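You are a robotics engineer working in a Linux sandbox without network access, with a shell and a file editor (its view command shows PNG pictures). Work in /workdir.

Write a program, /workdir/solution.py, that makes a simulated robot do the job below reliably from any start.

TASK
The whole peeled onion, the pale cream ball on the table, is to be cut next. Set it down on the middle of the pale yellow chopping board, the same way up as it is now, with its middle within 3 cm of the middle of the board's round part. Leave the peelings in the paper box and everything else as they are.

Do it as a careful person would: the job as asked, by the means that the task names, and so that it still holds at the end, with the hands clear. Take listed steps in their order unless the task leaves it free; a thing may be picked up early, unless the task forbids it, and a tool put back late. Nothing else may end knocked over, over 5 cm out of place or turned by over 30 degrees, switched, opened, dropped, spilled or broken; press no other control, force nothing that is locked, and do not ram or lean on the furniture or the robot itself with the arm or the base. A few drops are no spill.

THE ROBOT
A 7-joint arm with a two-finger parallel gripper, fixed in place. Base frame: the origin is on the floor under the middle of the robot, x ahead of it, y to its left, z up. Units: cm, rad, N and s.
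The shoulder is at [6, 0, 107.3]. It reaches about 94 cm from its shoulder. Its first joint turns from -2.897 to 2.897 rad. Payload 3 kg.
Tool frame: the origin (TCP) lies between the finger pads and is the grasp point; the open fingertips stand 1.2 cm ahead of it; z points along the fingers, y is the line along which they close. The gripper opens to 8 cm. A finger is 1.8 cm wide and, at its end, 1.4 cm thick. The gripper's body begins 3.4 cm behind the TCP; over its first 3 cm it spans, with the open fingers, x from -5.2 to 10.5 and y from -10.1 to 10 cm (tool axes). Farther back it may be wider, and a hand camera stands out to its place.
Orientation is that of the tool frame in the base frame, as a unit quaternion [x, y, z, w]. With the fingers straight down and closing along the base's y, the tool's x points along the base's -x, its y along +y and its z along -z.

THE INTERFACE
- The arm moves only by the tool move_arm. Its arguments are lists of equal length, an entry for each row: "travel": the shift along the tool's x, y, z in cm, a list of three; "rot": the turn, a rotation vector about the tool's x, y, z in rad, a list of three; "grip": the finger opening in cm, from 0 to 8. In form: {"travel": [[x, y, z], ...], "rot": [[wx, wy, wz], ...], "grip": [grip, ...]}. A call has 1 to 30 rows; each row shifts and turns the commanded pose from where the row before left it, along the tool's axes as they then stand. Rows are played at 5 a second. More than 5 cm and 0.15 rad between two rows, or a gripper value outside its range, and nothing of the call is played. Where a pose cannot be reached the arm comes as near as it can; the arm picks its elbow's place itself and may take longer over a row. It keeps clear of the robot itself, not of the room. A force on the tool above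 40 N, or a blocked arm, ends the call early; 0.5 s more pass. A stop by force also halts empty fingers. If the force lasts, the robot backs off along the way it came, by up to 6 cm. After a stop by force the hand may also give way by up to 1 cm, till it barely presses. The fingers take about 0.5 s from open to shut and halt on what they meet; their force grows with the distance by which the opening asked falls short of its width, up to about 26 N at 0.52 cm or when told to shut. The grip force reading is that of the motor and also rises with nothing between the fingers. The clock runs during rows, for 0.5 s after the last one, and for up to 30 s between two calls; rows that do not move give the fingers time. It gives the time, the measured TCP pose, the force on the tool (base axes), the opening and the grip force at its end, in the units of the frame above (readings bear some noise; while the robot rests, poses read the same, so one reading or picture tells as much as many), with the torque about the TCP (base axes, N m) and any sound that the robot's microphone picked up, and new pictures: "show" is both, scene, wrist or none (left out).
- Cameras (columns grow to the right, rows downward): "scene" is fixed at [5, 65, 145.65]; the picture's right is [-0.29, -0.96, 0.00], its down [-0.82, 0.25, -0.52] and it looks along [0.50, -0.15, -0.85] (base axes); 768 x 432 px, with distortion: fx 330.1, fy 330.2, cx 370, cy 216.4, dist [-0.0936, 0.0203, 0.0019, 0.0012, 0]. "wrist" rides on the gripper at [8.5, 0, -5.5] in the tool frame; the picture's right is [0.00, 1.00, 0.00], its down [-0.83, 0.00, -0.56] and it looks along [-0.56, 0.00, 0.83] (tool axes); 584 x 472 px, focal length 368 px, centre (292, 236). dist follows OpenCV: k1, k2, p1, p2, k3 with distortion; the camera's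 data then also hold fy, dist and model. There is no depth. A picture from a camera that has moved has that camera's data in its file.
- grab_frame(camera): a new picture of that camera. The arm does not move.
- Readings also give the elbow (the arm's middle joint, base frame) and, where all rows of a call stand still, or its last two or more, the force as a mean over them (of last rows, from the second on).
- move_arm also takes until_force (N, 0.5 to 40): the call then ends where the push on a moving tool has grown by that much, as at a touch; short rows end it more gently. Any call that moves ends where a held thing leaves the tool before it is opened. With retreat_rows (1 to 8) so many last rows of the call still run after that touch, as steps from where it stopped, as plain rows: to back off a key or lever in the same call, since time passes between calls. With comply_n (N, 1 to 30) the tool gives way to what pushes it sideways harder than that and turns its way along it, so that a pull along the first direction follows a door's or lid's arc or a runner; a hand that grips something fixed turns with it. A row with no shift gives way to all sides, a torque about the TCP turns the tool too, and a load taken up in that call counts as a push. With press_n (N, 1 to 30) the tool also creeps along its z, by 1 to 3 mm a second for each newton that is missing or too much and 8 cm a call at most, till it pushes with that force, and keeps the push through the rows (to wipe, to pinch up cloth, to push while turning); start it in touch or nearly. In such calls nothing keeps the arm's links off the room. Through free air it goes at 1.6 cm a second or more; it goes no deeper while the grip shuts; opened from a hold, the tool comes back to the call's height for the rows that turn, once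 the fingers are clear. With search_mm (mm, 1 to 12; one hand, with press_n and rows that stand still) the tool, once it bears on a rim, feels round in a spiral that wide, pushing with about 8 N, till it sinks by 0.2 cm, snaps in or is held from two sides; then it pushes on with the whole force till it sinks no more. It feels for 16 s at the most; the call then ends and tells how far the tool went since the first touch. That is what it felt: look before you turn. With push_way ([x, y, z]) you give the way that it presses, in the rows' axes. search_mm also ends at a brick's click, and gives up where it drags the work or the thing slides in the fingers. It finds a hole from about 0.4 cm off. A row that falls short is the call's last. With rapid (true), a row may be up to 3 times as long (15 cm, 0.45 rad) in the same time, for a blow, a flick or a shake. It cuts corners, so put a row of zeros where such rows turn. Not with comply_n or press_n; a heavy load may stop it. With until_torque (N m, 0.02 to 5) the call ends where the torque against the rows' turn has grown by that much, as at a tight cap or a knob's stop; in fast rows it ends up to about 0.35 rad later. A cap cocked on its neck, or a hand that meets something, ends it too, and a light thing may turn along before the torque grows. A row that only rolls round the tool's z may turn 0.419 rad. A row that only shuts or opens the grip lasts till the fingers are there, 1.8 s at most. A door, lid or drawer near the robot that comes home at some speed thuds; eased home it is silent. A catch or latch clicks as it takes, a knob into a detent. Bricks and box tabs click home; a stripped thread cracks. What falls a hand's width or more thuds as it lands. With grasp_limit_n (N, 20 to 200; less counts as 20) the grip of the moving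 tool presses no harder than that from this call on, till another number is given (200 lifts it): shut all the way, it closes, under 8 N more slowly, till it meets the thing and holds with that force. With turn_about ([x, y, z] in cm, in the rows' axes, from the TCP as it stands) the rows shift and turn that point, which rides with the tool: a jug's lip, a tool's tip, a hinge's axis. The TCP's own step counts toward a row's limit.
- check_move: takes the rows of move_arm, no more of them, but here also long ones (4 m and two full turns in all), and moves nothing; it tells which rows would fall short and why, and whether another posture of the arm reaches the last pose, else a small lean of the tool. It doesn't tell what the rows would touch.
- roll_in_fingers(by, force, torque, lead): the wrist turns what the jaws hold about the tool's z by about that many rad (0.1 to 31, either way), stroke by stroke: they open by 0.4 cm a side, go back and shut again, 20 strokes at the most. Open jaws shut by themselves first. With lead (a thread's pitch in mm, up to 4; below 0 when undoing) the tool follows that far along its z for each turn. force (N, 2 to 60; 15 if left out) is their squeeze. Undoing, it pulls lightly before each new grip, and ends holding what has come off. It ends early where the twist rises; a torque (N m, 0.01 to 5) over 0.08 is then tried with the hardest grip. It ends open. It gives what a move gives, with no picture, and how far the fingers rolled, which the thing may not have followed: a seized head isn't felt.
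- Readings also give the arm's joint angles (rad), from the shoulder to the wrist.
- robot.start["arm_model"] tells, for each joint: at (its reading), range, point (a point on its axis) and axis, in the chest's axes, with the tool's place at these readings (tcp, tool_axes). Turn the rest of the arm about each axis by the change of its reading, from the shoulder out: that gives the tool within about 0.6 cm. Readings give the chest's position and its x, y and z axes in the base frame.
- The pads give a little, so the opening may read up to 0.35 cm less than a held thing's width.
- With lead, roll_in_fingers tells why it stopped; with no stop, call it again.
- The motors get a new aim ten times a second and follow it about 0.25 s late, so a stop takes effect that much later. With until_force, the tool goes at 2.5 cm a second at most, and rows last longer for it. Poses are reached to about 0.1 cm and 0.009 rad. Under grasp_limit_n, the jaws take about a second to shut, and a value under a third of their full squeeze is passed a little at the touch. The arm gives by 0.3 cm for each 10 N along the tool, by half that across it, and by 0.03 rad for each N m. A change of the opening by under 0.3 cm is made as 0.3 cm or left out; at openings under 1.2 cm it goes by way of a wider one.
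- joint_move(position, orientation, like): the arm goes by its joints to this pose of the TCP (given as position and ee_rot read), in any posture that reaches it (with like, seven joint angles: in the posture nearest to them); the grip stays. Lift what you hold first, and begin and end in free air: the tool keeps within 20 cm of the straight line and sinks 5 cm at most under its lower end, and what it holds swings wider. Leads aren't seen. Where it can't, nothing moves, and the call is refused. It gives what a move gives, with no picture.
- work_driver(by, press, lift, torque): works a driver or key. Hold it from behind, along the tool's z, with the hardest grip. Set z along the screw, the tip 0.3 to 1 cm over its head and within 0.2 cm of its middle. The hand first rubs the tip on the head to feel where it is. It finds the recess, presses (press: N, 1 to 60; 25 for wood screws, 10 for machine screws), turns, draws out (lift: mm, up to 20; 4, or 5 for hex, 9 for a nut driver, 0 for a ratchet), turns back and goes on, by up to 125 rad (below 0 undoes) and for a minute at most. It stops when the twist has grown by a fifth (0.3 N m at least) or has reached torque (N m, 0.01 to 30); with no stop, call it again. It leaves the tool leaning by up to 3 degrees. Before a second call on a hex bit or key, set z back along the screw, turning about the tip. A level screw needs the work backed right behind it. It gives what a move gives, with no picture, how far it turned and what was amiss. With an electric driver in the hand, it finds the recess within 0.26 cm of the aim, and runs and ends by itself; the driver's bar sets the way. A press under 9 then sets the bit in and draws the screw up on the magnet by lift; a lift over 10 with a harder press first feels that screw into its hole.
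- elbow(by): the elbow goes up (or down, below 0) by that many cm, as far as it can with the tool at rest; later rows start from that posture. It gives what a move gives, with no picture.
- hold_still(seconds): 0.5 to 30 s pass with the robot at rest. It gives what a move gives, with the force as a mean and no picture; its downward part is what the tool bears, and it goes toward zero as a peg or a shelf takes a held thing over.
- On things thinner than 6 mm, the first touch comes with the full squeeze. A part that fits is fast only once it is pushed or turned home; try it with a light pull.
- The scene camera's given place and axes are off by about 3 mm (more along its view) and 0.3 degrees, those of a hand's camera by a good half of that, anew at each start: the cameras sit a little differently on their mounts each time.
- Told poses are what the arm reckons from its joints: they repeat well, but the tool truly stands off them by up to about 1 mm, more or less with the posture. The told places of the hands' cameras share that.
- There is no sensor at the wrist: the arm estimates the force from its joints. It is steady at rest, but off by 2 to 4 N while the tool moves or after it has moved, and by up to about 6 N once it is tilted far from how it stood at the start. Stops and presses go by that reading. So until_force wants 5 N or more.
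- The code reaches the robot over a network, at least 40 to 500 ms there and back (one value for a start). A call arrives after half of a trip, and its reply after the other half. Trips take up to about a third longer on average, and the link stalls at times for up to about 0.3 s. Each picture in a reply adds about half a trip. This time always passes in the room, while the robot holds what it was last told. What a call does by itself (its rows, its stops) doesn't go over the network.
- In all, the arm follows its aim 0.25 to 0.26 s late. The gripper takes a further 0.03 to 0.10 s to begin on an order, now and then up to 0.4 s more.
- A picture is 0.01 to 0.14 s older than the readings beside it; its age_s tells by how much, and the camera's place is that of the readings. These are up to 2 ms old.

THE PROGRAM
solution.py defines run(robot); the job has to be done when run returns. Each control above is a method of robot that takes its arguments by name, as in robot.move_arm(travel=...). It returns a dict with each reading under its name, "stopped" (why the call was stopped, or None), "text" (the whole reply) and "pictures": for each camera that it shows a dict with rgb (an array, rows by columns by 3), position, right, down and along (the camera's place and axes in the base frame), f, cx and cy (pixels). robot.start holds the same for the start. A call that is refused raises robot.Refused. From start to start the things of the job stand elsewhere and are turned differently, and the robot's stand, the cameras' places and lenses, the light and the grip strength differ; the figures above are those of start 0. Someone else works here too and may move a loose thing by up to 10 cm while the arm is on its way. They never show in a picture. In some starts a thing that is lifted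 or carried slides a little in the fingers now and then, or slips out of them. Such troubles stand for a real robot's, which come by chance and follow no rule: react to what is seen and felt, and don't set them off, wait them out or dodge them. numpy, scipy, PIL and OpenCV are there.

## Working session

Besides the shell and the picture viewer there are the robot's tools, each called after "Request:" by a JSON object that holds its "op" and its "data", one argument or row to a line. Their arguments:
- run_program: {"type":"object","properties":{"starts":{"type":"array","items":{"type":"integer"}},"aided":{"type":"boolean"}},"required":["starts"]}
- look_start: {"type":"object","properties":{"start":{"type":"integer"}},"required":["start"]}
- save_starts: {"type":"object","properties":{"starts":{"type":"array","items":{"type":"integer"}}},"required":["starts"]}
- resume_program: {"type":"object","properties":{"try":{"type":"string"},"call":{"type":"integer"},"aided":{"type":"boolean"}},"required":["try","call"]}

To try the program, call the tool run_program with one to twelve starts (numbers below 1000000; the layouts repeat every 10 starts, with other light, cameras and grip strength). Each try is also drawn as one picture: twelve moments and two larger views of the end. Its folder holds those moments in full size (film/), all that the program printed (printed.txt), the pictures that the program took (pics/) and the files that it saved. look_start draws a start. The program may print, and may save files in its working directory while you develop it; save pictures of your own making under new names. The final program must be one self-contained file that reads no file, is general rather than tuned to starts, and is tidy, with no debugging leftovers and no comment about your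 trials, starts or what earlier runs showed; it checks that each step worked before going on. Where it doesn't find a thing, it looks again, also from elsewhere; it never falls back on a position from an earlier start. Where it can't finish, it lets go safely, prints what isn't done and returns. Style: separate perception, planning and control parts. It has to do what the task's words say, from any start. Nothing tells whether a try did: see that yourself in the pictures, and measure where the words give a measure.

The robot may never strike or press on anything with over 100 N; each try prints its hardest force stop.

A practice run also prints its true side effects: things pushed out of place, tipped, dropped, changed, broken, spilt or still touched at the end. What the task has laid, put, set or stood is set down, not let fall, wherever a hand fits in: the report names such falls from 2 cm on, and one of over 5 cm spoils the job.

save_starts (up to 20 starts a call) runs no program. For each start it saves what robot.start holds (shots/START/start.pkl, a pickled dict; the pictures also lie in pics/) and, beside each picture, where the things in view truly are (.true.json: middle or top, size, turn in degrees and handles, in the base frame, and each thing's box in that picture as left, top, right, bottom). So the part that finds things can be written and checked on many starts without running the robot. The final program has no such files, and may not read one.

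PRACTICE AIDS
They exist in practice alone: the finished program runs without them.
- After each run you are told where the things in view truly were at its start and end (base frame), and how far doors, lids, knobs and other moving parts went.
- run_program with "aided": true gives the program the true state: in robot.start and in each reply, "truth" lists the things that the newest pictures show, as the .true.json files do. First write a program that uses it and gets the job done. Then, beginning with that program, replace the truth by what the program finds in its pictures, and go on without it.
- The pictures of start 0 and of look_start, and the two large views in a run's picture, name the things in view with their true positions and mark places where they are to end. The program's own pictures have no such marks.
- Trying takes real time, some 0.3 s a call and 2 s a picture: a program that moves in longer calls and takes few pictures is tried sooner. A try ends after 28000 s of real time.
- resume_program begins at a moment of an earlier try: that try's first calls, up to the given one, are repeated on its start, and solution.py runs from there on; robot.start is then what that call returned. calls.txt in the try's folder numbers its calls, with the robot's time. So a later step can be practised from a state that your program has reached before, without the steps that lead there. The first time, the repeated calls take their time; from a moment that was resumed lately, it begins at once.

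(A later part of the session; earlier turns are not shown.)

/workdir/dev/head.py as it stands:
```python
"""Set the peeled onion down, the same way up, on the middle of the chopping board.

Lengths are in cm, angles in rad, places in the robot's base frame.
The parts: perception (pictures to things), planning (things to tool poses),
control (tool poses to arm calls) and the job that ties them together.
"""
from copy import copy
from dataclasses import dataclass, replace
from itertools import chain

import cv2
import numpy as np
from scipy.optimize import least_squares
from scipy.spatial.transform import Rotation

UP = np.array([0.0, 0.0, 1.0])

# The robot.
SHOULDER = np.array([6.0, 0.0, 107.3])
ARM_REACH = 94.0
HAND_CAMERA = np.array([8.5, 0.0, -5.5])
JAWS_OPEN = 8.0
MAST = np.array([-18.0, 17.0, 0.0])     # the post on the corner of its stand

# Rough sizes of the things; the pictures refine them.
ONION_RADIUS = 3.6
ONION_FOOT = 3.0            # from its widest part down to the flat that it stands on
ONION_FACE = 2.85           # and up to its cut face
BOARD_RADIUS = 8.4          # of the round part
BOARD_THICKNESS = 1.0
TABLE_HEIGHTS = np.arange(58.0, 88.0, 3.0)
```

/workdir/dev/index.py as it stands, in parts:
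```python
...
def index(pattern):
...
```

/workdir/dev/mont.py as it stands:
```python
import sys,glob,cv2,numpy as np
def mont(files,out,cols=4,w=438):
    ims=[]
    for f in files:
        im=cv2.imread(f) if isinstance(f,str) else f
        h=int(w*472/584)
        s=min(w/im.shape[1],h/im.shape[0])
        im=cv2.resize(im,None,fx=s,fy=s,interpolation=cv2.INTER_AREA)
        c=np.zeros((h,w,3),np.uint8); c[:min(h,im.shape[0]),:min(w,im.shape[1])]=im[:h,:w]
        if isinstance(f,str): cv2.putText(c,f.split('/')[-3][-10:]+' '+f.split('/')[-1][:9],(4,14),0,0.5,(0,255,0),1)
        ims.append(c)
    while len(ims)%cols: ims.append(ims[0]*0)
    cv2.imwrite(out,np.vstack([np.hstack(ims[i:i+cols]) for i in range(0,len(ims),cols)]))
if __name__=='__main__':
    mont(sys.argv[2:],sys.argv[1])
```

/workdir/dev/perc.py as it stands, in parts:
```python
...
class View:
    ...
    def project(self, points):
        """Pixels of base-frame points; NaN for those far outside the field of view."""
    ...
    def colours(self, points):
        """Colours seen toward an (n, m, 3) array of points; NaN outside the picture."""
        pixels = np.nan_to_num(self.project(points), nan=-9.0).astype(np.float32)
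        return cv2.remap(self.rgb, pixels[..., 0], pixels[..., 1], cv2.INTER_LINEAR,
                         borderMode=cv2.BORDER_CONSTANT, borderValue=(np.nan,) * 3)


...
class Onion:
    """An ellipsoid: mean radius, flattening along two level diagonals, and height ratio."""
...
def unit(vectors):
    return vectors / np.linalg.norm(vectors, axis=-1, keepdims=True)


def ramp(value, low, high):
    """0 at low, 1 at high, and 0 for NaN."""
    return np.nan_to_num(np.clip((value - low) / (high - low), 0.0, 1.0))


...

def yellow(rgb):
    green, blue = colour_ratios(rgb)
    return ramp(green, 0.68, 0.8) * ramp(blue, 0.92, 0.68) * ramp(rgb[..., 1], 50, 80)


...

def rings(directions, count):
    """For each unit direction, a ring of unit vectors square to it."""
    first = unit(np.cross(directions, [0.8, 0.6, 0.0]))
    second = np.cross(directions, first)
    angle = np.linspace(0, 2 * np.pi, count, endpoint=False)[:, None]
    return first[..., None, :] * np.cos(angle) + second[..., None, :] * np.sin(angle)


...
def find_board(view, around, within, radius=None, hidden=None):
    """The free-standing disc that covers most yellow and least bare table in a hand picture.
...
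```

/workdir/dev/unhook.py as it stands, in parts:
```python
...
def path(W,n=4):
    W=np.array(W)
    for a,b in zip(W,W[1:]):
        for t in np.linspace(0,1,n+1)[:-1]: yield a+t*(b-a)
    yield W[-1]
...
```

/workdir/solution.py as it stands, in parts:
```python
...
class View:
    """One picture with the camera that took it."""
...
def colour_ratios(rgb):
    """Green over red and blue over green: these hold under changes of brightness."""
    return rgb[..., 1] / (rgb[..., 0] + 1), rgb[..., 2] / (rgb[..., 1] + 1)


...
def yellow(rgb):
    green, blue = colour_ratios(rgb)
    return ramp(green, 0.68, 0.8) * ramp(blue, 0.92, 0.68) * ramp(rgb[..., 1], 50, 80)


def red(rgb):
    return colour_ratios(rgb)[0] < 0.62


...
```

View /workdir/dev/f967385.png

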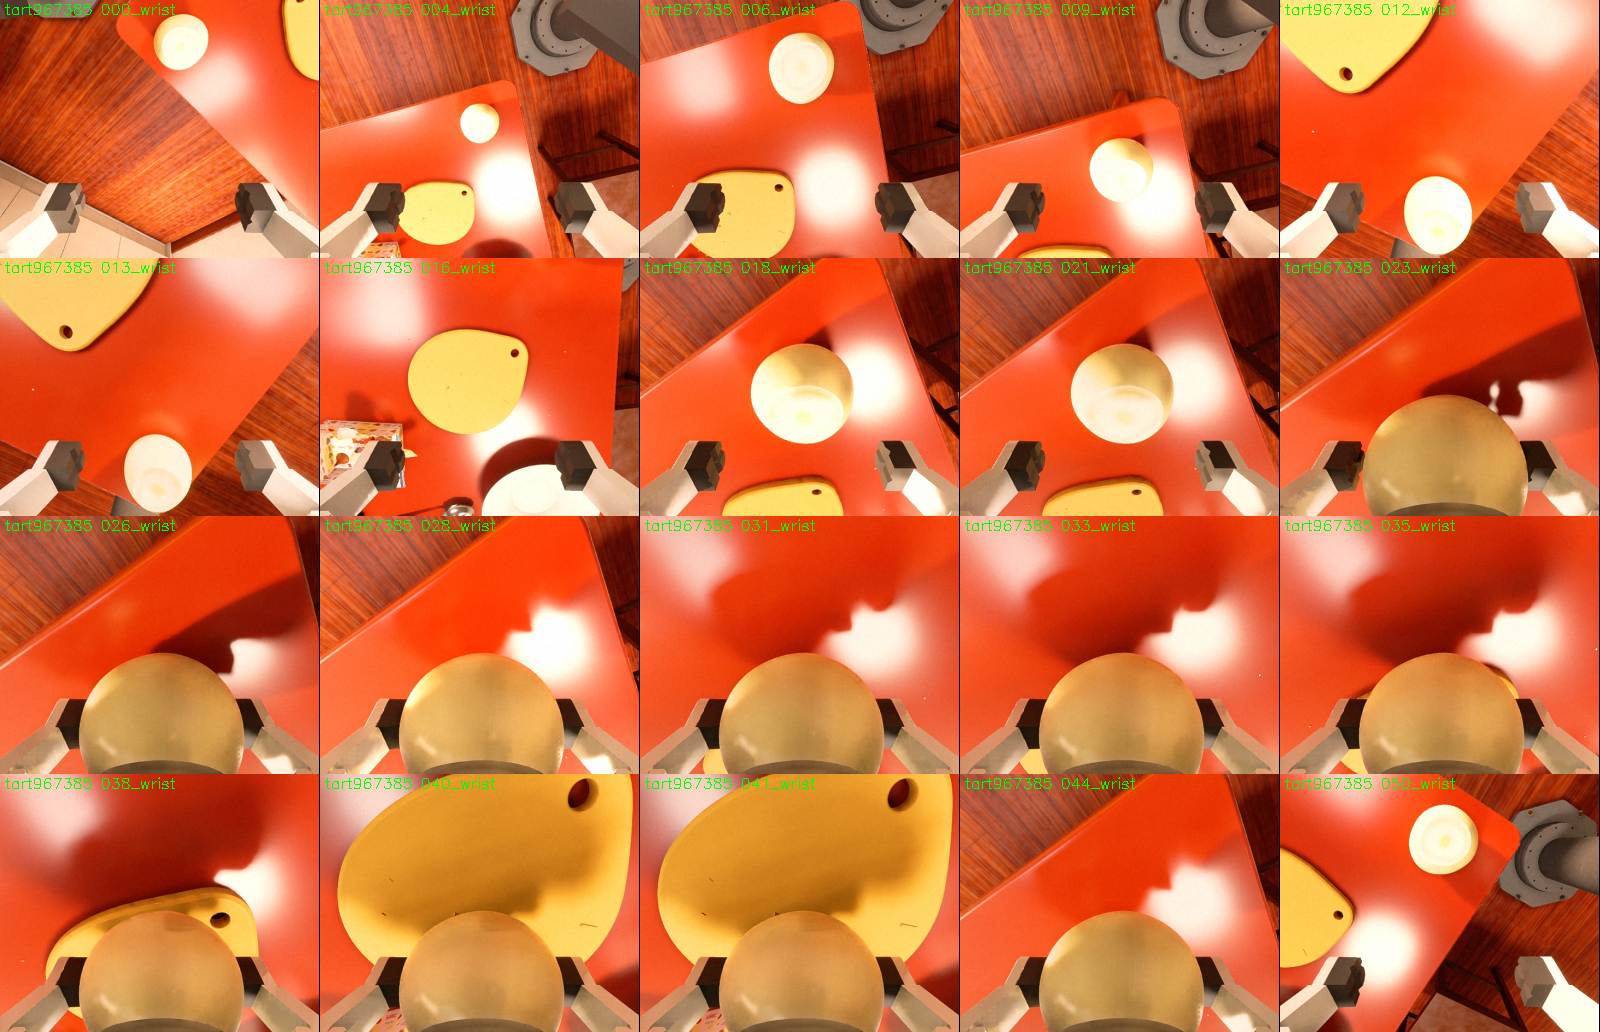

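```bash
cd /workdir; python3 - <<'E'
import cv2,numpy as np,json,glob
import solution as S
def load(f):
    d=json.load(open(f[:-4]+'.json')); d['rgb']=cv2.imread(f)[...,::-1].copy(); return S.View(d)
v=load('runs/028_start967385/pics/041_wrist.png')
for name,(x,y) in dict(shadow=(250,170),shadow2=(300,230),lit=(500,250),lit2=(80,260),table=(30,420),table2=(20,150),onion=(290,350)).items():
    c=v.rgb[y,x]; print(name,c.round(),np.round(S.colour_ratios(c),2),S.yellow(c),S.red(c))
v=load('runs/028_start967385/pics/016_wrist.png')
for name,(x,y) in dict(board=(250,220),table=(300,60),table2=(480,150),plate=(400,430)).items():
    c=v.rgb[y,x]; print(name,c.round(),np.round(S.colour_ratios(c),2),S.yellow(c),S.red(c))
print(open('runs/028_start967385/pics/041_wrist.json').read())
E
ls dev; ls shots | wc -l; ls runs | wc -l
```

```text
shadow [206. 130.  33.] [0.63 0.25] 0.0 False
shadow2 [181. 104.  17.] [0.57 0.16] 0.0 True
lit [254. 212.  99.] [0.83 0.46] 1.0 False
lit2 [253. 196.  75.] [0.77 0.38] 0.76827013 False
table [210. 113.  79.] [0.54 0.69] 0.0 True
table2 [199.  91.  72.] [0.45 0.79] 0.0 True
onion [214. 147.  75.] [0.68 0.51] 0.032785535 False
board [253. 221. 110.] [0.87 0.49] 1.0 False
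table [250.  65.  14.] [0.26 0.21] 0.0 True
table2 [237.  53.   7.] [0.22 0.13] 0.0 True
plate [253. 254. 235.] [1.   0.92] 0.0 False
{"position": [18.69, 60.98, 82.78], "right": [-0.9792, -0.2027, -0.0037], "down": [-0.1694, 0.8077, 0.5647], "along": [-0.1115, 0.5536, -0.8252], "f": 367.6, "cx": 292.0, "cy": 236.0, "age_s": 0.027}
build.sh
crops.py
data.py
end027.png
f967385.png
head.py
hull.py
index.py
mast.py
mont.py
ov.py
perc.py
rest.py
rest_v1.py
show.sh
solution_008.py
solution_009.py
solution_022.py
solution_028.py
sweep.py
t1.py
t2.py
t3.py
t4.py
t5.py
t6.py
tip.py
trace.py
unhook.py
161
120
```

```bash
cd /workdir; nproc; cat dev/data.py dev/index.py dev/trace.py dev/t6.py; ls runs | sed 's/_start.*//' | uniq -c
```

```text
2
import pickle,glob,json,numpy as np
def load(pattern='runs/00[23]_start*'):
    out=[]
    for d in sorted(glob.glob(pattern)):
        try: L=pickle.load(open(d+'/log.pkl','rb'))
        except Exception: continue
        on=None;b=None
        for tag,l in L:
            for t in l.get('truth') or []:
                if t['name']=='peeled onion': on=t
                if 'top' in t: b=np.array(t['top'])
            for cam,p in (l.get('pictures') or {}).items():
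                out.append(dict(run=d.split('/')[-1],tag=tag,cam=cam,pic=p,on=on,b=b,l=l))
    return out
def shots():
    out=[]
    for d in sorted(glob.glob('shots/*'),key=lambda s:int(s.split('/')[1])):
        s=pickle.load(open(d+'/start.pkl','rb')); T=json.load(open(d+'/pics/000_scene.true.json'))['things']
        on=[t for t in T if t['name']=='peeled onion'][0]; b=np.array([t for t in T if 'top' in t][0]['top'])
        for cam,p in s['pictures'].items(): out.append(dict(run=d,tag='start',cam=cam,pic=p,on=on,b=b,l=s))
    return out
def proj(p,X):
    d=np.asarray(X,float)-p['position']; z=d@p['along']; x=d@p['right']/z; y=d@p['down']/z
    if 'dist' in p:
        k1,k2,p1,p2,k3=p['dist']; r=x*x+y*y; s=1+k1*r+k2*r*r+k3*r**3
        x,y=x*s+2*p1*x*y+p2*(r+2*x*x), y*s+p1*(r+2*y*y)+2*p2*x*y
    return np.stack([x*p['f']+p['cx'],y*p.get('fy',p['f'])+p['cy']],-1)
import glob,re,json,cv2,numpy as np,os,ast
def pic(f):
    p=json.load(open(f[:-4]+'.json')); p['rgb']=cv2.imread(f)[...,::-1].copy(); return p
def index(pattern):
    out=[]
    for d in sorted(glob.glob(pattern)):
        if not os.path.exists(d+'/trace.txt'): continue
        moves=[]
        for l in open(d+'/trace.txt'):
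            if l.startswith('  move'):
                t=float(l.split()[2]); m=re.search(r'\(\[([^\]]*)\], (-?[\d.]+), (\d+)\)',l)
                op=float(re.search(r'\] (\d\.\d+) ',l).group(1))
                moves.append((t,m and np.array(ast.literal_eval(m.group(1))),m and int(m.group(3)),op))
        grabs=[float(l.split()[1]) for l in open(d+'/calls.txt') if 'grab_frame' in l]
        pics=[f for f in sorted(glob.glob(d+'/pics/*.png')) if '/000_' not in f]
        if len(pics)!=len(grabs): print('mismatch',d,len(pics),len(grabs)); continue
        for t,f in zip(grabs,pics):
            m=[x for x in moves if x[0]<=t]
            m=m[-1] if m else moves[0]
            if m[1] is not None: out.append(dict(f=f,c=m[1],tilt=m[2],open=m[3],t=t))
    return out


# ---- development tracing
_run = run
_slide = slide_in_hand
def run(robot):
    global slide_in_hand
    np.set_printoptions(precision=2, suppress=True)
    out = open('trace.txt', 'w')
    def tr(l):
        T = l.get('truth') or []
        return [(t.get('centre', t.get('top')), t.get('yaw'), t.get('tilt')) for t in T if t['name'] == 'peeled onion' or 'top' in t]
    play = Arm._play
    def _play(self, travel, rot, **o):
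        r = play(self, travel, rot, **o); l = self.state
        print('  move', len(travel), l['time_s'], l['position'], 'h%.2f t%.2f' % (self.pose.heading, np.linalg.norm(self.pose.tilt)), l['ft_force'], l['opening'], l['grasp_force'], (r or '')[8:40], tr(l), file=out, flush=True)
        return r
    Arm._play = _play
    def wrap(cls, name, show):
        f = getattr(cls, name)
        def g(self, *a, **k):
            r = f(self, *a, **k); print(name, show(self, r), file=out, flush=True); return r
        setattr(cls, name, g)
    def slide_in_hand(*a):
        r = _slide(*a); print('slide', r and round(r, 2), file=out, flush=True); return r
    so = lambda o: o and '%s r%.2f w%.2f ax%.0f sup%.2f tilt%.0f %s' % (o.centre, o.radius, 2*o.radius*(1-np.hypot(*o.oval)), np.degrees(o.long_axis), o.support, np.degrees(o.tilt), o.face)
    wrap(Job, 'measure_onion', lambda s, r: so(r))
    wrap(Job, 'refit_onion', lambda s, r: '%s sup%.2f rel %s' % (r.centre, r.support, r.centre - s.arm.pose.position))
    wrap(Job, 'locate_board', lambda s, r: '%s r%.2f seen%.2f' % (s.board.centre, s.board.radius, s.board.seen))
    wrap(Job, 'board_is_below', lambda s, r: (r, s.board.centre))
    wrap(Job, 'let_go', lambda s, r: '')
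    global find_board
    _fb = find_board
    def find_board(*a):
        r = _fb(*a); print('find_board', a[2], r and '%s r%.2f seen%.2f' % (r.centre, r.radius, r.seen), file=out, flush=True); return r
    wrap(Job, 'likely_onions', lambda s, r: [so(o)[:50] for o in r])
    wrap(Arm, 'take_posture', lambda s, r: (r, s.state['time_s'], s.state['position'], s.state['joint angles'], s.state['ft_force']))
    (globals().get('dev_run') or _run)(robot)
import json,numpy as np,cv2,sys,glob,re
from multiprocessing import Pool
exec(open('dev/head.py').read()+open('dev/perc.py').read())
def view(f):
    j=json.load(open(f[:-4]+'.json')); j['rgb']=cv2.imread(f)[...,::-1]; return View(j)
B={n:np.array([t for t in json.load(open(f'shots/{n}/pics/000_scene.true.json'))['things'] if 'top' in t][0]['top']) for n in range(10)}
def one(f):
    j=json.load(open(f[:-4]+'.json')); o=np.array(j['position']); d=np.array(j['down']); a=np.array(j['along'])
    z=unit(0.83*a-0.56*d); x=unit(-0.56*a-0.83*d); tcp=o-8.5*x+5.5*z
    n=int(re.search(r'start(\d+)',f).group(1)); b=B[n%10]; gap=np.linalg.norm((tcp-b)[:2])
    if not(77<tcp[2]<78.6 and gap<11): return None
    r=find_board(view(f),b+np.r_[(tcp-b)[:2],0],14,8.65,Onion(tcp+0.5*z,3.67))
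    return f[5:-10],gap,(None if r is None else (np.linalg.norm((r.centre-b)[:2]),r.seen))
if __name__=='__main__':
    fs=[f for p in ('008','009','021','022','023','024') for f in sorted(glob.glob(f'runs/{p}_*/pics/*wrist.png'))]
    with Pool(4) as p: R=[r for r in p.map(one,fs) if r]
    for lo,hi in((0,2),(2,8.5),(8.5,11)):
        S=[r for r in R if lo<=r[1]<hi]; ok=np.array([r[2] for r in S if r[2]])
        print(lo,hi,len(S),'none',len(S)-len(ok),'err',np.percentile(ok[:,0],[10,50,75,90,100]).round(1),'seen',np.percentile(ok[:,1],[0,10,50,100]).round(2))
    print([(r[0],np.round(r[2],2).tolist() if r[2] else None) for r in R if r[1]<2 and (not r[2] or r[2][0]>1.2)][:14])
      2 002
     10 003
      3 004
     10 005
      3 006
      6 007
     10 008
     10 009
      3 014
      1 015
      2 016
      5 021
     12 022
      6 023
      3 024
      6 025
      4 026
     12 027
     12 028
```

```bash
cd /workdir; python3 - <<'E'
import cv2,numpy as np,glob,sys
sys.path.insert(0,'dev')
from mont import mont
fs={}
for f in glob.glob('shots/*/pics/*wrist.png')+glob.glob('runs/*/pics/000_wrist.png'):
    s=int(''.join(c for c in f.split('/')[1].split('start')[-1] if c.isdigit()))
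    fs[s]=f
print(len(fs))
im=cv2.imread(fs[967385]); im2=cv2.imread(fs[20470])
cv2.imwrite('dev/tmp.png',np.hstack([im,im2]))
E
```

```text
223
```

View /workdir/dev/tmp.png

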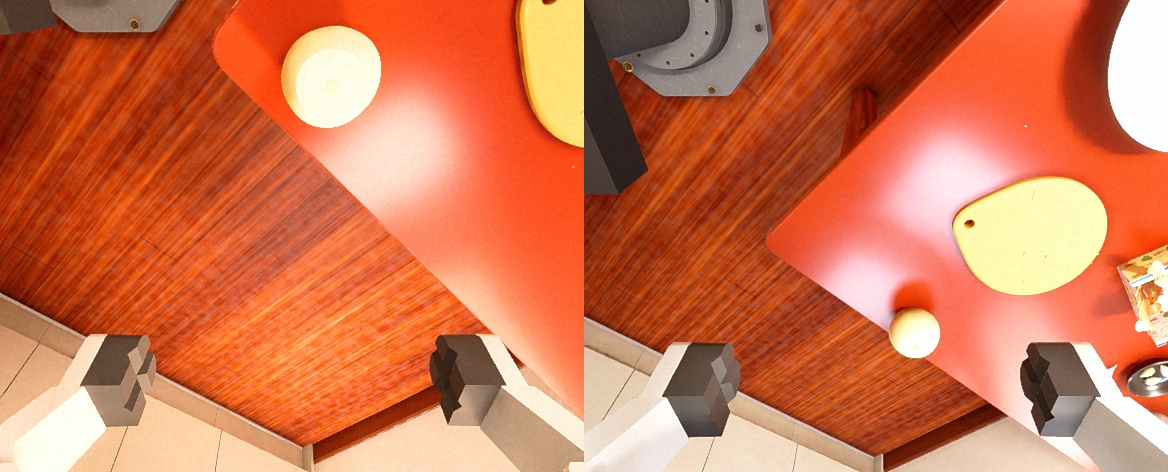

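```bash
cd /workdir; cat > dev/t7.py <<'E'
import cv2,numpy as np,glob,sys,re
fs={}
for f in glob.glob('shots/*/pics/*wrist.png')+glob.glob('runs/*/pics/000_wrist.png'):
    s=int(''.join(c for c in f.split('/')[1].split('start')[-1] if c.isdigit()))
    fs[s]=f
R=[]
def patch(im,x,y,w=10,h=8): return np.median(im[y-h:y+h,x-w:x+w].reshape(-1,3),0)
for s,f in sorted(fs.items()):
    im=cv2.imread(f)[...,::-1].astype(float)
    P=[patch(im,x,y) for x,y in((45,435),(540,435),(105,360),(478,360),(108,405),(476,405))]
    R.append(np.r_[s,np.ravel([[p[1]/p[0],p[2]/p[1],p[0]] for p in P])])
R=np.array(R)
np.set_printoptions(precision=2,suppress=True,linewidth=200)
print(np.percentile(R[:,1:],[0,2,10,50,90,98,100],axis=0))
print(R[R[:,0]==967385][:,1:])
w=(R[:,7]*R[:,8]+R[:,10]*R[:,11])/2
o=np.argsort(w); print([(int(R[i,0]),round(w[i],2)) for i in o[:14]]); print([(int(R[i,0]),round(w[i],2)) for i in o[-8:]])
sys.path.insert(0,'dev')
from mont import mont
mont([fs[int(R[i,0])] for i in list(o[:10])+list(o[-5:])],'dev/tmp.png',5,300)
E
python3 dev/t7.py
```

```text
[[  0.94   0.91 161.     0.8    0.79  93.     0.68   0.72  20.     0.6    0.69  25.     0.81   0.8   40.     0.65   0.68  57.5 ]
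 [  0.95   0.94 186.88   0.87   0.83 111.44   0.74   0.76  33.32   0.63   0.73  39.44   0.85   0.85  53.32   0.88   0.89  75.98]
 [  0.96   0.97 204.     0.9    0.87 129.2    0.77   0.81  42.     0.71   0.79  49.6    0.91   0.91  73.     0.93   0.94 108.2 ]
 [  1.     1.   232.     0.95   0.93 169.     0.86   0.88  68.     0.81   0.88  78.     0.98   0.99 101.     1.     1.01 153.  ]
 [  1.02   1.02 255.     1.01   1.   208.     0.93   0.98 102.8    0.9    0.97 110.     1.06   1.06 137.6    1.06   1.06 188.8 ]
 [  1.06   1.04 255.     1.05   1.03 235.8    0.98   1.02 133.84   0.93   1.02 135.24   1.09   1.1  172.12   1.09   1.09 215.56]
 [  1.09   1.08 255.     1.11   1.04 255.     1.     1.08 250.     0.99   1.07 237.     1.16   1.12 246.     1.15   1.17 255.  ]]
[[  1.     0.95 255.     0.8    0.79 199.     0.74   0.74  98.     0.72   0.76 104.     0.81   0.8  170.     0.82   0.84 163.5 ]]
[(325, np.float64(0.49)), (347, np.float64(0.51)), (513, np.float64(0.54)), (495, np.float64(0.54)), (447, np.float64(0.54)), (355, np.float64(0.55)), (967385, np.float64(0.55)), (327, np.float64(0.55)), (24, np.float64(0.57)), (10898, np.float64(0.57)), (477, np.float64(0.58)), (506, np.float64(0.58)), (326, np.float64(0.59)), (523941, np.float64(0.59))]
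[(543, np.float64(0.94)), (390618, np.float64(0.95)), (304, np.float64(0.95)), (101, np.float64(0.96)), (310, np.float64(0.96)), (340, np.float64(0.97)), (512835, np.float64(0.99)), (1, np.float64(1.07))]
```

View /workdir/dev/tmp.png

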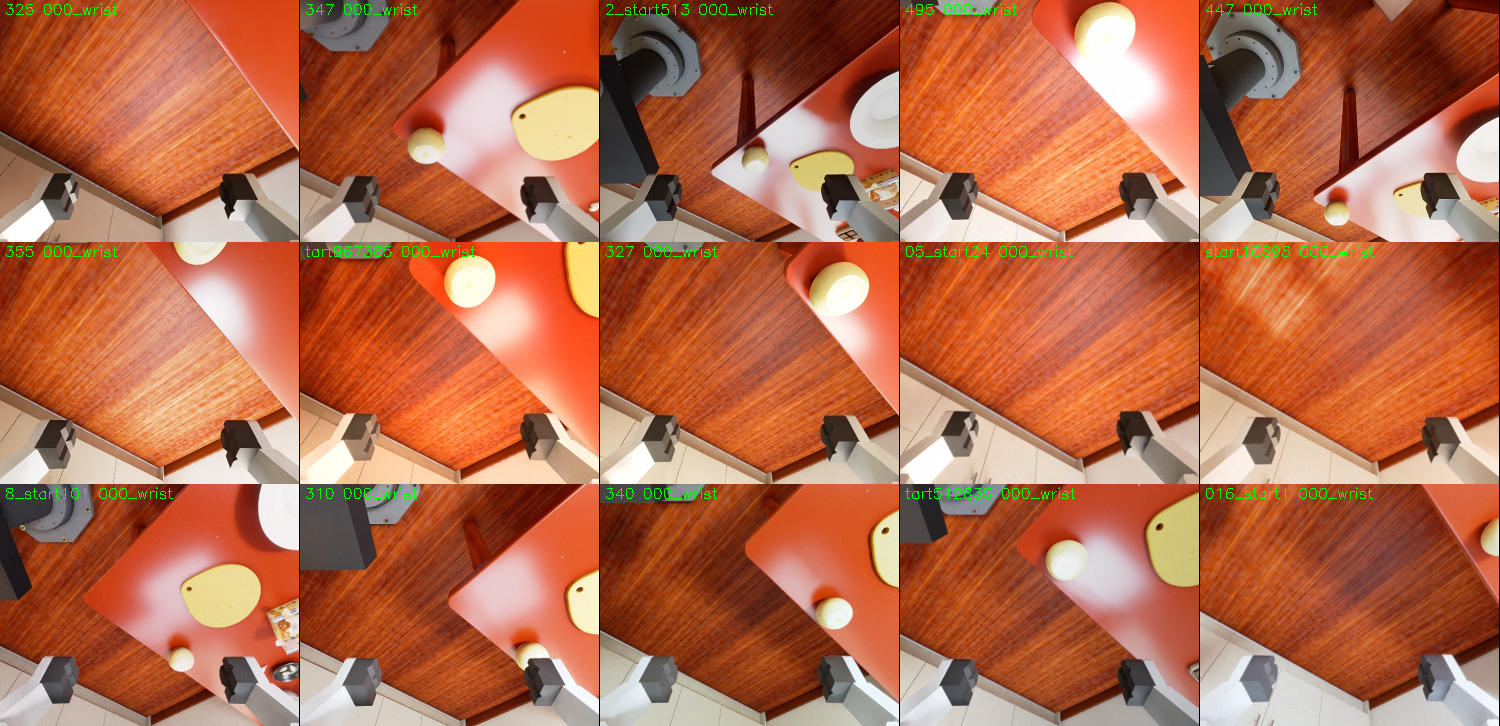

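```bash
cd /workdir; cat > dev/t8.py <<'E'
import json,numpy as np,cv2,sys,glob,re,pickle
exec(open('dev/head.py').read()+open('dev/perc.py').read())
B={n:np.array([t for t in json.load(open(f'shots/{n}/pics/000_scene.true.json'))['things'] if 'top' in t][0]['top']) for n in range(10)}
def info(f):
    j=json.load(open(f[:-4]+'.json')); o=np.array(j['position']); d=np.array(j['down']); a=np.array(j['along'])
    z=unit(0.83*a-0.56*d); x=unit(-0.56*a-0.83*d); tcp=o-8.5*x+5.5*z
    n=int(re.search(r'start(\d+)',f).group(1)); b=B[n%10]; gap=np.linalg.norm((tcp-b)[:2])
    kind='other'
    if 77<tcp[2]<78.6 and gap<1.5: kind='held'
    elif abs(np.linalg.norm(o-b)-31)<2.5 and abs(unit(b-o)[2]+np.cos(.25))<0.02 and unit(b-o)@a>0.8: kind='look'
    elif tcp[2]>86: kind='high'
    return dict(f=f,kind=kind,tcp=tcp,z=z,b=b,n=n)
def view(f,gain=(1,1,1)):
    j=json.load(open(f[:-4]+'.json')); j['rgb']=np.clip(cv2.imread(f)[...,::-1]*np.array(gain),0,255); return View(j)
fs=[f for p in ('008','009','021','022','023','024','025','026','027','028') for f in sorted(glob.glob(f'runs/{p}_*/pics/*wrist.png'))]
I=[info(f) for f in fs]
def first(kind,k=1):
    seen={};out=[]
    for i in I:
        r=i['f'].split('/')[1]
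        if i['kind']==kind and seen.get(r,0)<k: seen[r]=seen.get(r,0)+1; out.append(i)
    return out
if __name__=='__main__':
    np.set_printoptions(precision=2,suppress=True,linewidth=200)
    x,y=np.meshgrid(*[np.arange(-13,13,.25)]*2); r=np.hypot(x,y)
    for kind in ('held','look'):
        S=first(kind); print(kind,len(S))
        for gain in ((1,1,1),(1.12,1,.88),(.88,1,1.12)):
            rows=[]
            for i in S:
                v=view(i['f'],gain); plane=i['b']+np.stack([x,y,0*x],-1); c=v.colours(plane); px=v.project(plane)
                ok=np.isfinite(c[...,0])&(px[...,1]<310)
                if kind=='held': ok&=np.linalg.norm(np.cross(unit(plane-v.origin),i['tcp']+.5*i['z']-v.origin),axis=-1)>4.5
                bd=c[ok&(r<7.5)]; tb=c[ok&(r>10)&(r<12)&(y>-4)&(y<6)]
                if len(tb)<10: tb=np.array([[200,60,30.]])
                hue=lambda c:(c[:,1]-c[:,2])/np.maximum(c[:,0]-c[:,2],1)
                tb=tb[tb[:,1]/tb[:,0]<0.62] if (tb[:,1]/tb[:,0]<0.62).any() else tb[:1]
                rows.append([np.percentile(bd[:,1]/bd[:,0],5),np.percentile(hue(bd),5),np.percentile(bd[:,2]/bd[:,1],95),np.percentile(bd[:,1],5),np.percentile(hue(tb),90)])
            print(gain,'cols: board g/r lo, board hue lo, board b/g hi, board G lo, table hue hi'); print(np.percentile(rows,[0,5,50,95,100],axis=0).T)
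E
python3 dev/t8.py
```

```text
held 77
(1, 1, 1) cols: board g/r lo, board hue lo, board b/g hi, board G lo, table hue hi
[[  0.59   0.65   0.75   0.9    0.92]
 [  0.54   0.59   0.67   0.83   0.87]
 [  0.42   0.46   0.66   0.83   0.99]
 [ 97.4  103.27 146.21 216.2  227.34]
 [  0.01   0.15   0.22   0.27   0.32]]
(1.12, 1, 0.88) cols: board g/r lo, board hue lo, board b/g hi, board G lo, table hue hi
[[  0.53   0.58   0.67   0.85   0.89]
 [  0.49   0.53   0.59   0.78   0.84]
 [  0.37   0.41   0.58   0.73   0.87]
 [ 97.4  103.27 146.21 216.2  227.34]
 [  0.14   0.16   0.2    0.28   1.  ]]
(0.88, 1, 1.12) cols: board g/r lo, board hue lo, board b/g hi, board G lo, table hue hi
[[  0.67   0.74   0.86   1.02   1.05]
 [ -0.61   0.68   0.78   1.03   1.11]
 [  0.47   0.52   0.74   0.93   1.  ]
 [ 97.4  103.27 146.21 216.2  227.34]
 [ -3.41   0.1    0.22   0.3    0.32]]
look 78
(1, 1, 1) cols: board g/r lo, board hue lo, board b/g hi, board G lo, table hue hi
[[  0.72   0.83   0.9    0.97   1.  ]
 [  0.64   0.74   0.8    0.95   1.  ]
 [  0.42   0.44   0.55   0.67   0.96]
 [136.75 178.39 212.53 245.91 253.95]
 [  0.16   0.19   0.21   0.25   0.27]]
(1.12, 1, 0.88) cols: board g/r lo, board hue lo, board b/g hi, board G lo, table hue hi
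[[  0.65   0.75   0.84   0.96   1.  ]
 [  0.57   0.65   0.75   0.93   0.99]
 [  0.37   0.39   0.48   0.59   0.85]
 [136.75 178.39 212.53 245.91 253.95]
 [  0.16   0.18   0.2    0.24   0.26]]
(0.88, 1, 1.12) cols: board g/r lo, board hue lo, board b/g hi, board G lo, table hue hi
[[  0.82   0.95   1.02   1.1    1.13]
 [-14.22   0.91   1.04   1.33   2.29]
 [  0.47   0.49   0.62   0.75   1.06]
 [136.75 178.39 212.53 245.91 253.95]
 [  0.15   0.19   0.23   0.27   0.3 ]]
```

```bash
cd /workdir; python3 - <<'E'
s=open('dev/perc.py').read()
old=s[s.index('def yellow(rgb):'):s.index('def rings(')]
new='''def hue(rgb):
    """0 for red and 1 for yellow, however pale or shaded."""
    return (rgb[..., 1] - rgb[..., 2]) / np.maximum(rgb[..., 0] - rgb[..., 2], 1.0)


def yellow(rgb):
    blue = colour_ratios(rgb)[1]
    return ramp(hue(rgb), 0.42, 0.55) * ramp(blue, 0.92, 0.68) * ramp(rgb[..., 1], 50, 80)


def red(rgb):
    return (colour_ratios(rgb)[0] < 0.62) & (hue(rgb) < 0.42)


'''
open('dev/perc.py','w').write(s.replace(old,new))
E
cat > dev/t9.py <<'E'
import sys; sys.path.insert(0,'dev')
import t8
from t8 import *
from multiprocessing import Pool
GAINS=((1,1,1),(1.12,1,.88),(.88,1,1.12),(.7,.7,.7),(1.3,1.3,1.3))
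new=(t8.yellow,t8.red)
def oy(rgb):
    green, blue = colour_ratios(rgb)
    return ramp(green, 0.68, 0.8) * ramp(blue, 0.92, 0.68) * ramp(rgb[..., 1], 50, 80)
old=(oy,lambda rgb: colour_ratios(rgb)[0] < 0.62)
def one(a):
    i,g,which=a; t8.yellow,t8.red=(old,new)[which]; v=view(i['f'],g); b=i['b']
    if i['kind']=='held': r=find_board(v,b,11,8.65,Onion(i['tcp']+0.5*i['z'],3.67))
    elif i['kind']=='look': r=find_board(v,b+[1,-1,0],15)
    else: r=find_board(v,np.r_[v.origin[:2],73],42)
    return (np.nan,0,0) if r is None else (np.linalg.norm((r.centre-b)[:2]),r.seen,r.radius)
if __name__=='__main__':
    np.set_printoptions(precision=2,suppress=True,linewidth=200)
    with Pool(2) as p:
      for kind in sys.argv[1:]:
        S=first(kind) if kind!='high' else [i for i in I if i['kind']=='high' and '/026' in i['f']][::3]+first('high',2)[::3]
        for g in GAINS if kind!='high' else GAINS[:2]:
            for which in (0,1):
                R=np.array(p.map(one,[(i,g,which) for i in S]))
                if kind=='high':
                    print(kind,g,which,len(S),'true',np.sum((R[:,0]<8)&(R[:,1]>.2)),'false',[(S[k]['f'][5:-10],R[k].round(2).tolist()) for k in np.nonzero((R[:,0]>=8)&(R[:,1]>.2))[0]]); continue
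                bad=~(R[:,0]<(2.5 if kind=='held' else 1.3))|(R[:,1]<(.1 if kind=='held' else .5))
                print(kind,g,which,len(S),'bad',bad.sum(),'err',np.nanpercentile(R[:,0],[50,90,100]),'seen',np.percentile(R[:,1],[0,10,50]),[S[k]['f'][5:-10] for k in np.nonzero(bad)[0]][:4] if which else '',flush=True)
E
time python3 dev/t9.py held look high
```

```text
held (1, 1, 1) 0 77 bad 1 err [0.54 1.09 1.78] seen [0.   0.31 0.45] 
held (1, 1, 1) 1 77 bad 0 err [0.69 1.09 1.78] seen [0.21 0.46 0.49] []
held (1.12, 1, 0.88) 0 77 bad 16 err [ 0.59  1.13 10.89] seen [0.   0.   0.31] 
held (1.12, 1, 0.88) 1 77 bad 0 err [0.59 1.03 1.78] seen [0.35 0.46 0.5 ] []
held (0.88, 1, 1.12) 0 77 bad 0 err [0.69 1.13 1.78] seen [0.12 0.4  0.47] 
held (0.88, 1, 1.12) 1 77 bad 0 err [0.71 1.21 1.78] seen [0.12 0.4  0.48] []
held (0.7, 0.7, 0.7) 0 77 bad 1 err [0.54 1.04 1.78] seen [0.   0.3  0.45] 
held (0.7, 0.7, 0.7) 1 77 bad 0 err [0.69 1.09 1.78] seen [0.21 0.46 0.49] []
held (1.3, 1.3, 1.3) 0 77 bad 1 err [0.59 1.09 1.78] seen [0.   0.3  0.42] 
held (1.3, 1.3, 1.3) 1 77 bad 1 err [0.69 1.15 1.78] seen [0.1  0.38 0.47] ['021_start417/pics/060']
look (1, 1, 1) 0 78 bad 0 err [0.44 0.71 0.92] seen [0.52 0.97 0.98] 
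look (1, 1, 1) 1 78 bad 0 err [0.54 0.71 0.92] seen [0.52 0.97 0.98] []
look (1.12, 1, 0.88) 0 78 bad 0 err [0.44 0.71 0.92] seen [0.59 0.8  0.98] 
look (1.12, 1, 0.88) 1 78 bad 0 err [0.54 0.73 0.92] seen [0.89 0.98 0.99] []
look (0.88, 1, 1.12) 0 78 bad 1 err [0.44 0.71 1.87] seen [0.15 0.92 0.98] 
look (0.88, 1, 1.12) 1 78 bad 1 err [0.49 0.71 2.07] seen [0.16 0.91 0.98] ['021_start417/pics/022']
look (0.7, 0.7, 0.7) 0 78 bad 0 err [0.44 0.71 0.92] seen [0.52 0.97 0.98] 
look (0.7, 0.7, 0.7) 1 78 bad 0 err [0.54 0.71 0.92] seen [0.52 0.97 0.98] []
look (1.3, 1.3, 1.3) 0 78 bad 2 err [0.44 0.71 0.92] seen [0.   0.88 0.98] 
look (1.3, 1.3, 1.3) 1 78 bad 2 err [0.54 0.71 0.92] seen [0.   0.88 0.98] ['021_start417/pics/022', '028_start178496/pics/015']
high (1, 1, 1) 0 95 true 50 false [('026_start300/pics/032', [153.56, 0.23, 7.9]), ('026_start300/pics/040', [133.87, 0.32, 9.9]), ('026_start354/pics/030', [159.48, 0.21, 9.15]), ('026_start354/pics/038', [138.03, 0.33, 9.9]), ('022_start603/pics/000', [71.67, 0.3, 7.4]), ('025_start319/pics/000', [66.77, 0.47, 6.9]), ('026_start354/pics/002', [10.79, 0.46, 6.9]), ('028_start623946/pics/000', [86.17, 0.28, 6.9])]
high (1, 1, 1) 1 95 true 51 false [('026_start300/pics/040', [133.87, 0.28, 9.9]), ('026_start354/pics/038', [138.03, 0.31, 9.9]), ('022_start603/pics/000', [71.67, 0.29, 7.4]), ('025_start319/pics/000', [67.26, 0.46, 6.9]), ('026_start354/pics/002', [10.79, 0.45, 7.15])]
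high (1.12, 1, 0.88) 0 95 true 52 false [('026_start300/pics/002', [61.38, 0.22, 6.9]), ('026_start300/pics/025', [95.35, 0.26, 7.65]), ('026_start300/pics/032', [157.33, 0.22, 9.9]), ('026_start300/pics/040', [132.32, 0.39, 9.9]), ('026_start343/pics/029', [141.34, 0.27, 6.9]), ('026_start343/pics/037', [159.79, 0.25, 9.9]), ('026_start343/pics/044', [136.17, 0.32, 9.9]), ('026_start348/pics/018', [10.45, 0.37, 9.9]), ('026_start348/pics/034', [154.99, 0.47, 9.9]), ('026_start348/pics/041', [131.34, 0.37, 9.9]), ('026_start354/pics/007', [28.05, 0.35, 9.9]), ('026_start354/pics/015', [48.23, 0.28, 7.65]), ('026_start354/pics/023', [140.11, 0.31, 6.9]), ('026_start354/pics/030', [159.7, 0.46, 9.9]), ('026_start354/pics/038', [134.56, 0.69, 8.4]), ('009_start8676/pics/000', [19.26, 0.29, 9.65]), ('021_start343/pics/000', [65.69, 0.2, 9.15]), ('021_start7565/pics/000', [57.57, 0.21, 7.9]), ('022_start513/pics/000', [21.65, 0.26, 7.4]), ('026_start300/pics/002', [61.38, 0.22, 6.9]), ('026_start354/pics/002', [11.12, 0.61, 7.15]), ('028_start623946/pics/000', [85.52, 0.5, 6.9])]
high (1.12, 1, 0.88) 1 95 true 59 false [('026_start300/pics/040', [131.99, 0.31, 9.15]), ('026_start348/pics/026', [93.27, 0.27, 7.65]), ('026_start348/pics/034', [155.24, 0.28, 9.9]), ('026_start348/pics/041', [131.34, 0.33, 9.9]), ('026_start354/pics/015', [48.23, 0.25, 7.65]), ('026_start354/pics/023', [99.78, 0.23, 7.65]), ('026_start354/pics/030', [159.7, 0.27, 9.9]), ('026_start354/pics/038', [137.25, 0.52, 9.9]), ('022_start603/pics/000', [72.01, 0.24, 6.9]), ('025_start319/pics/000', [67.91, 0.23, 7.9]), ('026_start354/pics/002', [11.12, 0.6, 7.15]), ('028_start623946/pics/000', [85.52, 0.31, 6.9])]
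real	1m39.976s
user	3m5.621s
sys	0m8.184s
```

```bash
cd /workdir; python3 - <<'E'
import sys; sys.path.insert(0,'dev')
from t8 import *
from mont import mont
np.set_printoptions(precision=2,suppress=True)
x,y=np.meshgrid(*[np.arange(-8,8,.25)]*2); r=np.hypot(x,y)
R=[]
for i in first('look'):
    v=view(i['f']); c=v.colours(i['b']+np.stack([x,y,0*x],-1))[r<7.5]; R.append((np.nanmedian(c[:,2]/c[:,1]),np.nanmedian(c,0),i['f']))
R.sort(key=lambda a:-a[0])
for a in R[:8]: print(a)
import glob
mont([a[2] for a in R[:3]]+sorted(glob.glob('runs/021_start417/pics/*wrist.png'))[1:10],'dev/tmp.png',4,380)
E
```

```text
(np.float32(0.7992653), array([252.99, 242.32, 193.78], dtype=float32), 'runs/021_start417/pics/022_wrist.png')
(np.float32(0.67965436), array([200.93, 200.81, 136.43], dtype=float32), 'runs/028_start390618/pics/020_wrist.png')
(np.float32(0.6567984), array([196.78, 184.42, 121.26], dtype=float32), 'runs/026_start348/pics/066_wrist.png')
(np.float32(0.6471921), array([191.97, 179.72, 116.16], dtype=float32), 'runs/022_start477/pics/010_wrist.png')
(np.float32(0.640213), array([254.6 , 253.41, 162.03], dtype=float32), 'runs/028_start178496/pics/015_wrist.png')
(np.float32(0.62518364), array([238.49, 220.1 , 137.33], dtype=float32), 'runs/026_start300/pics/057_wrist.png')
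(np.float32(0.6223698), array([254.38, 235.46, 146.4 ], dtype=float32), 'runs/027_start20470/pics/012_wrist.png')
(np.float32(0.6170966), array([245.34, 227.33, 140.38], dtype=float32), 'runs/009_start8676/pics/013_wrist.png')
```

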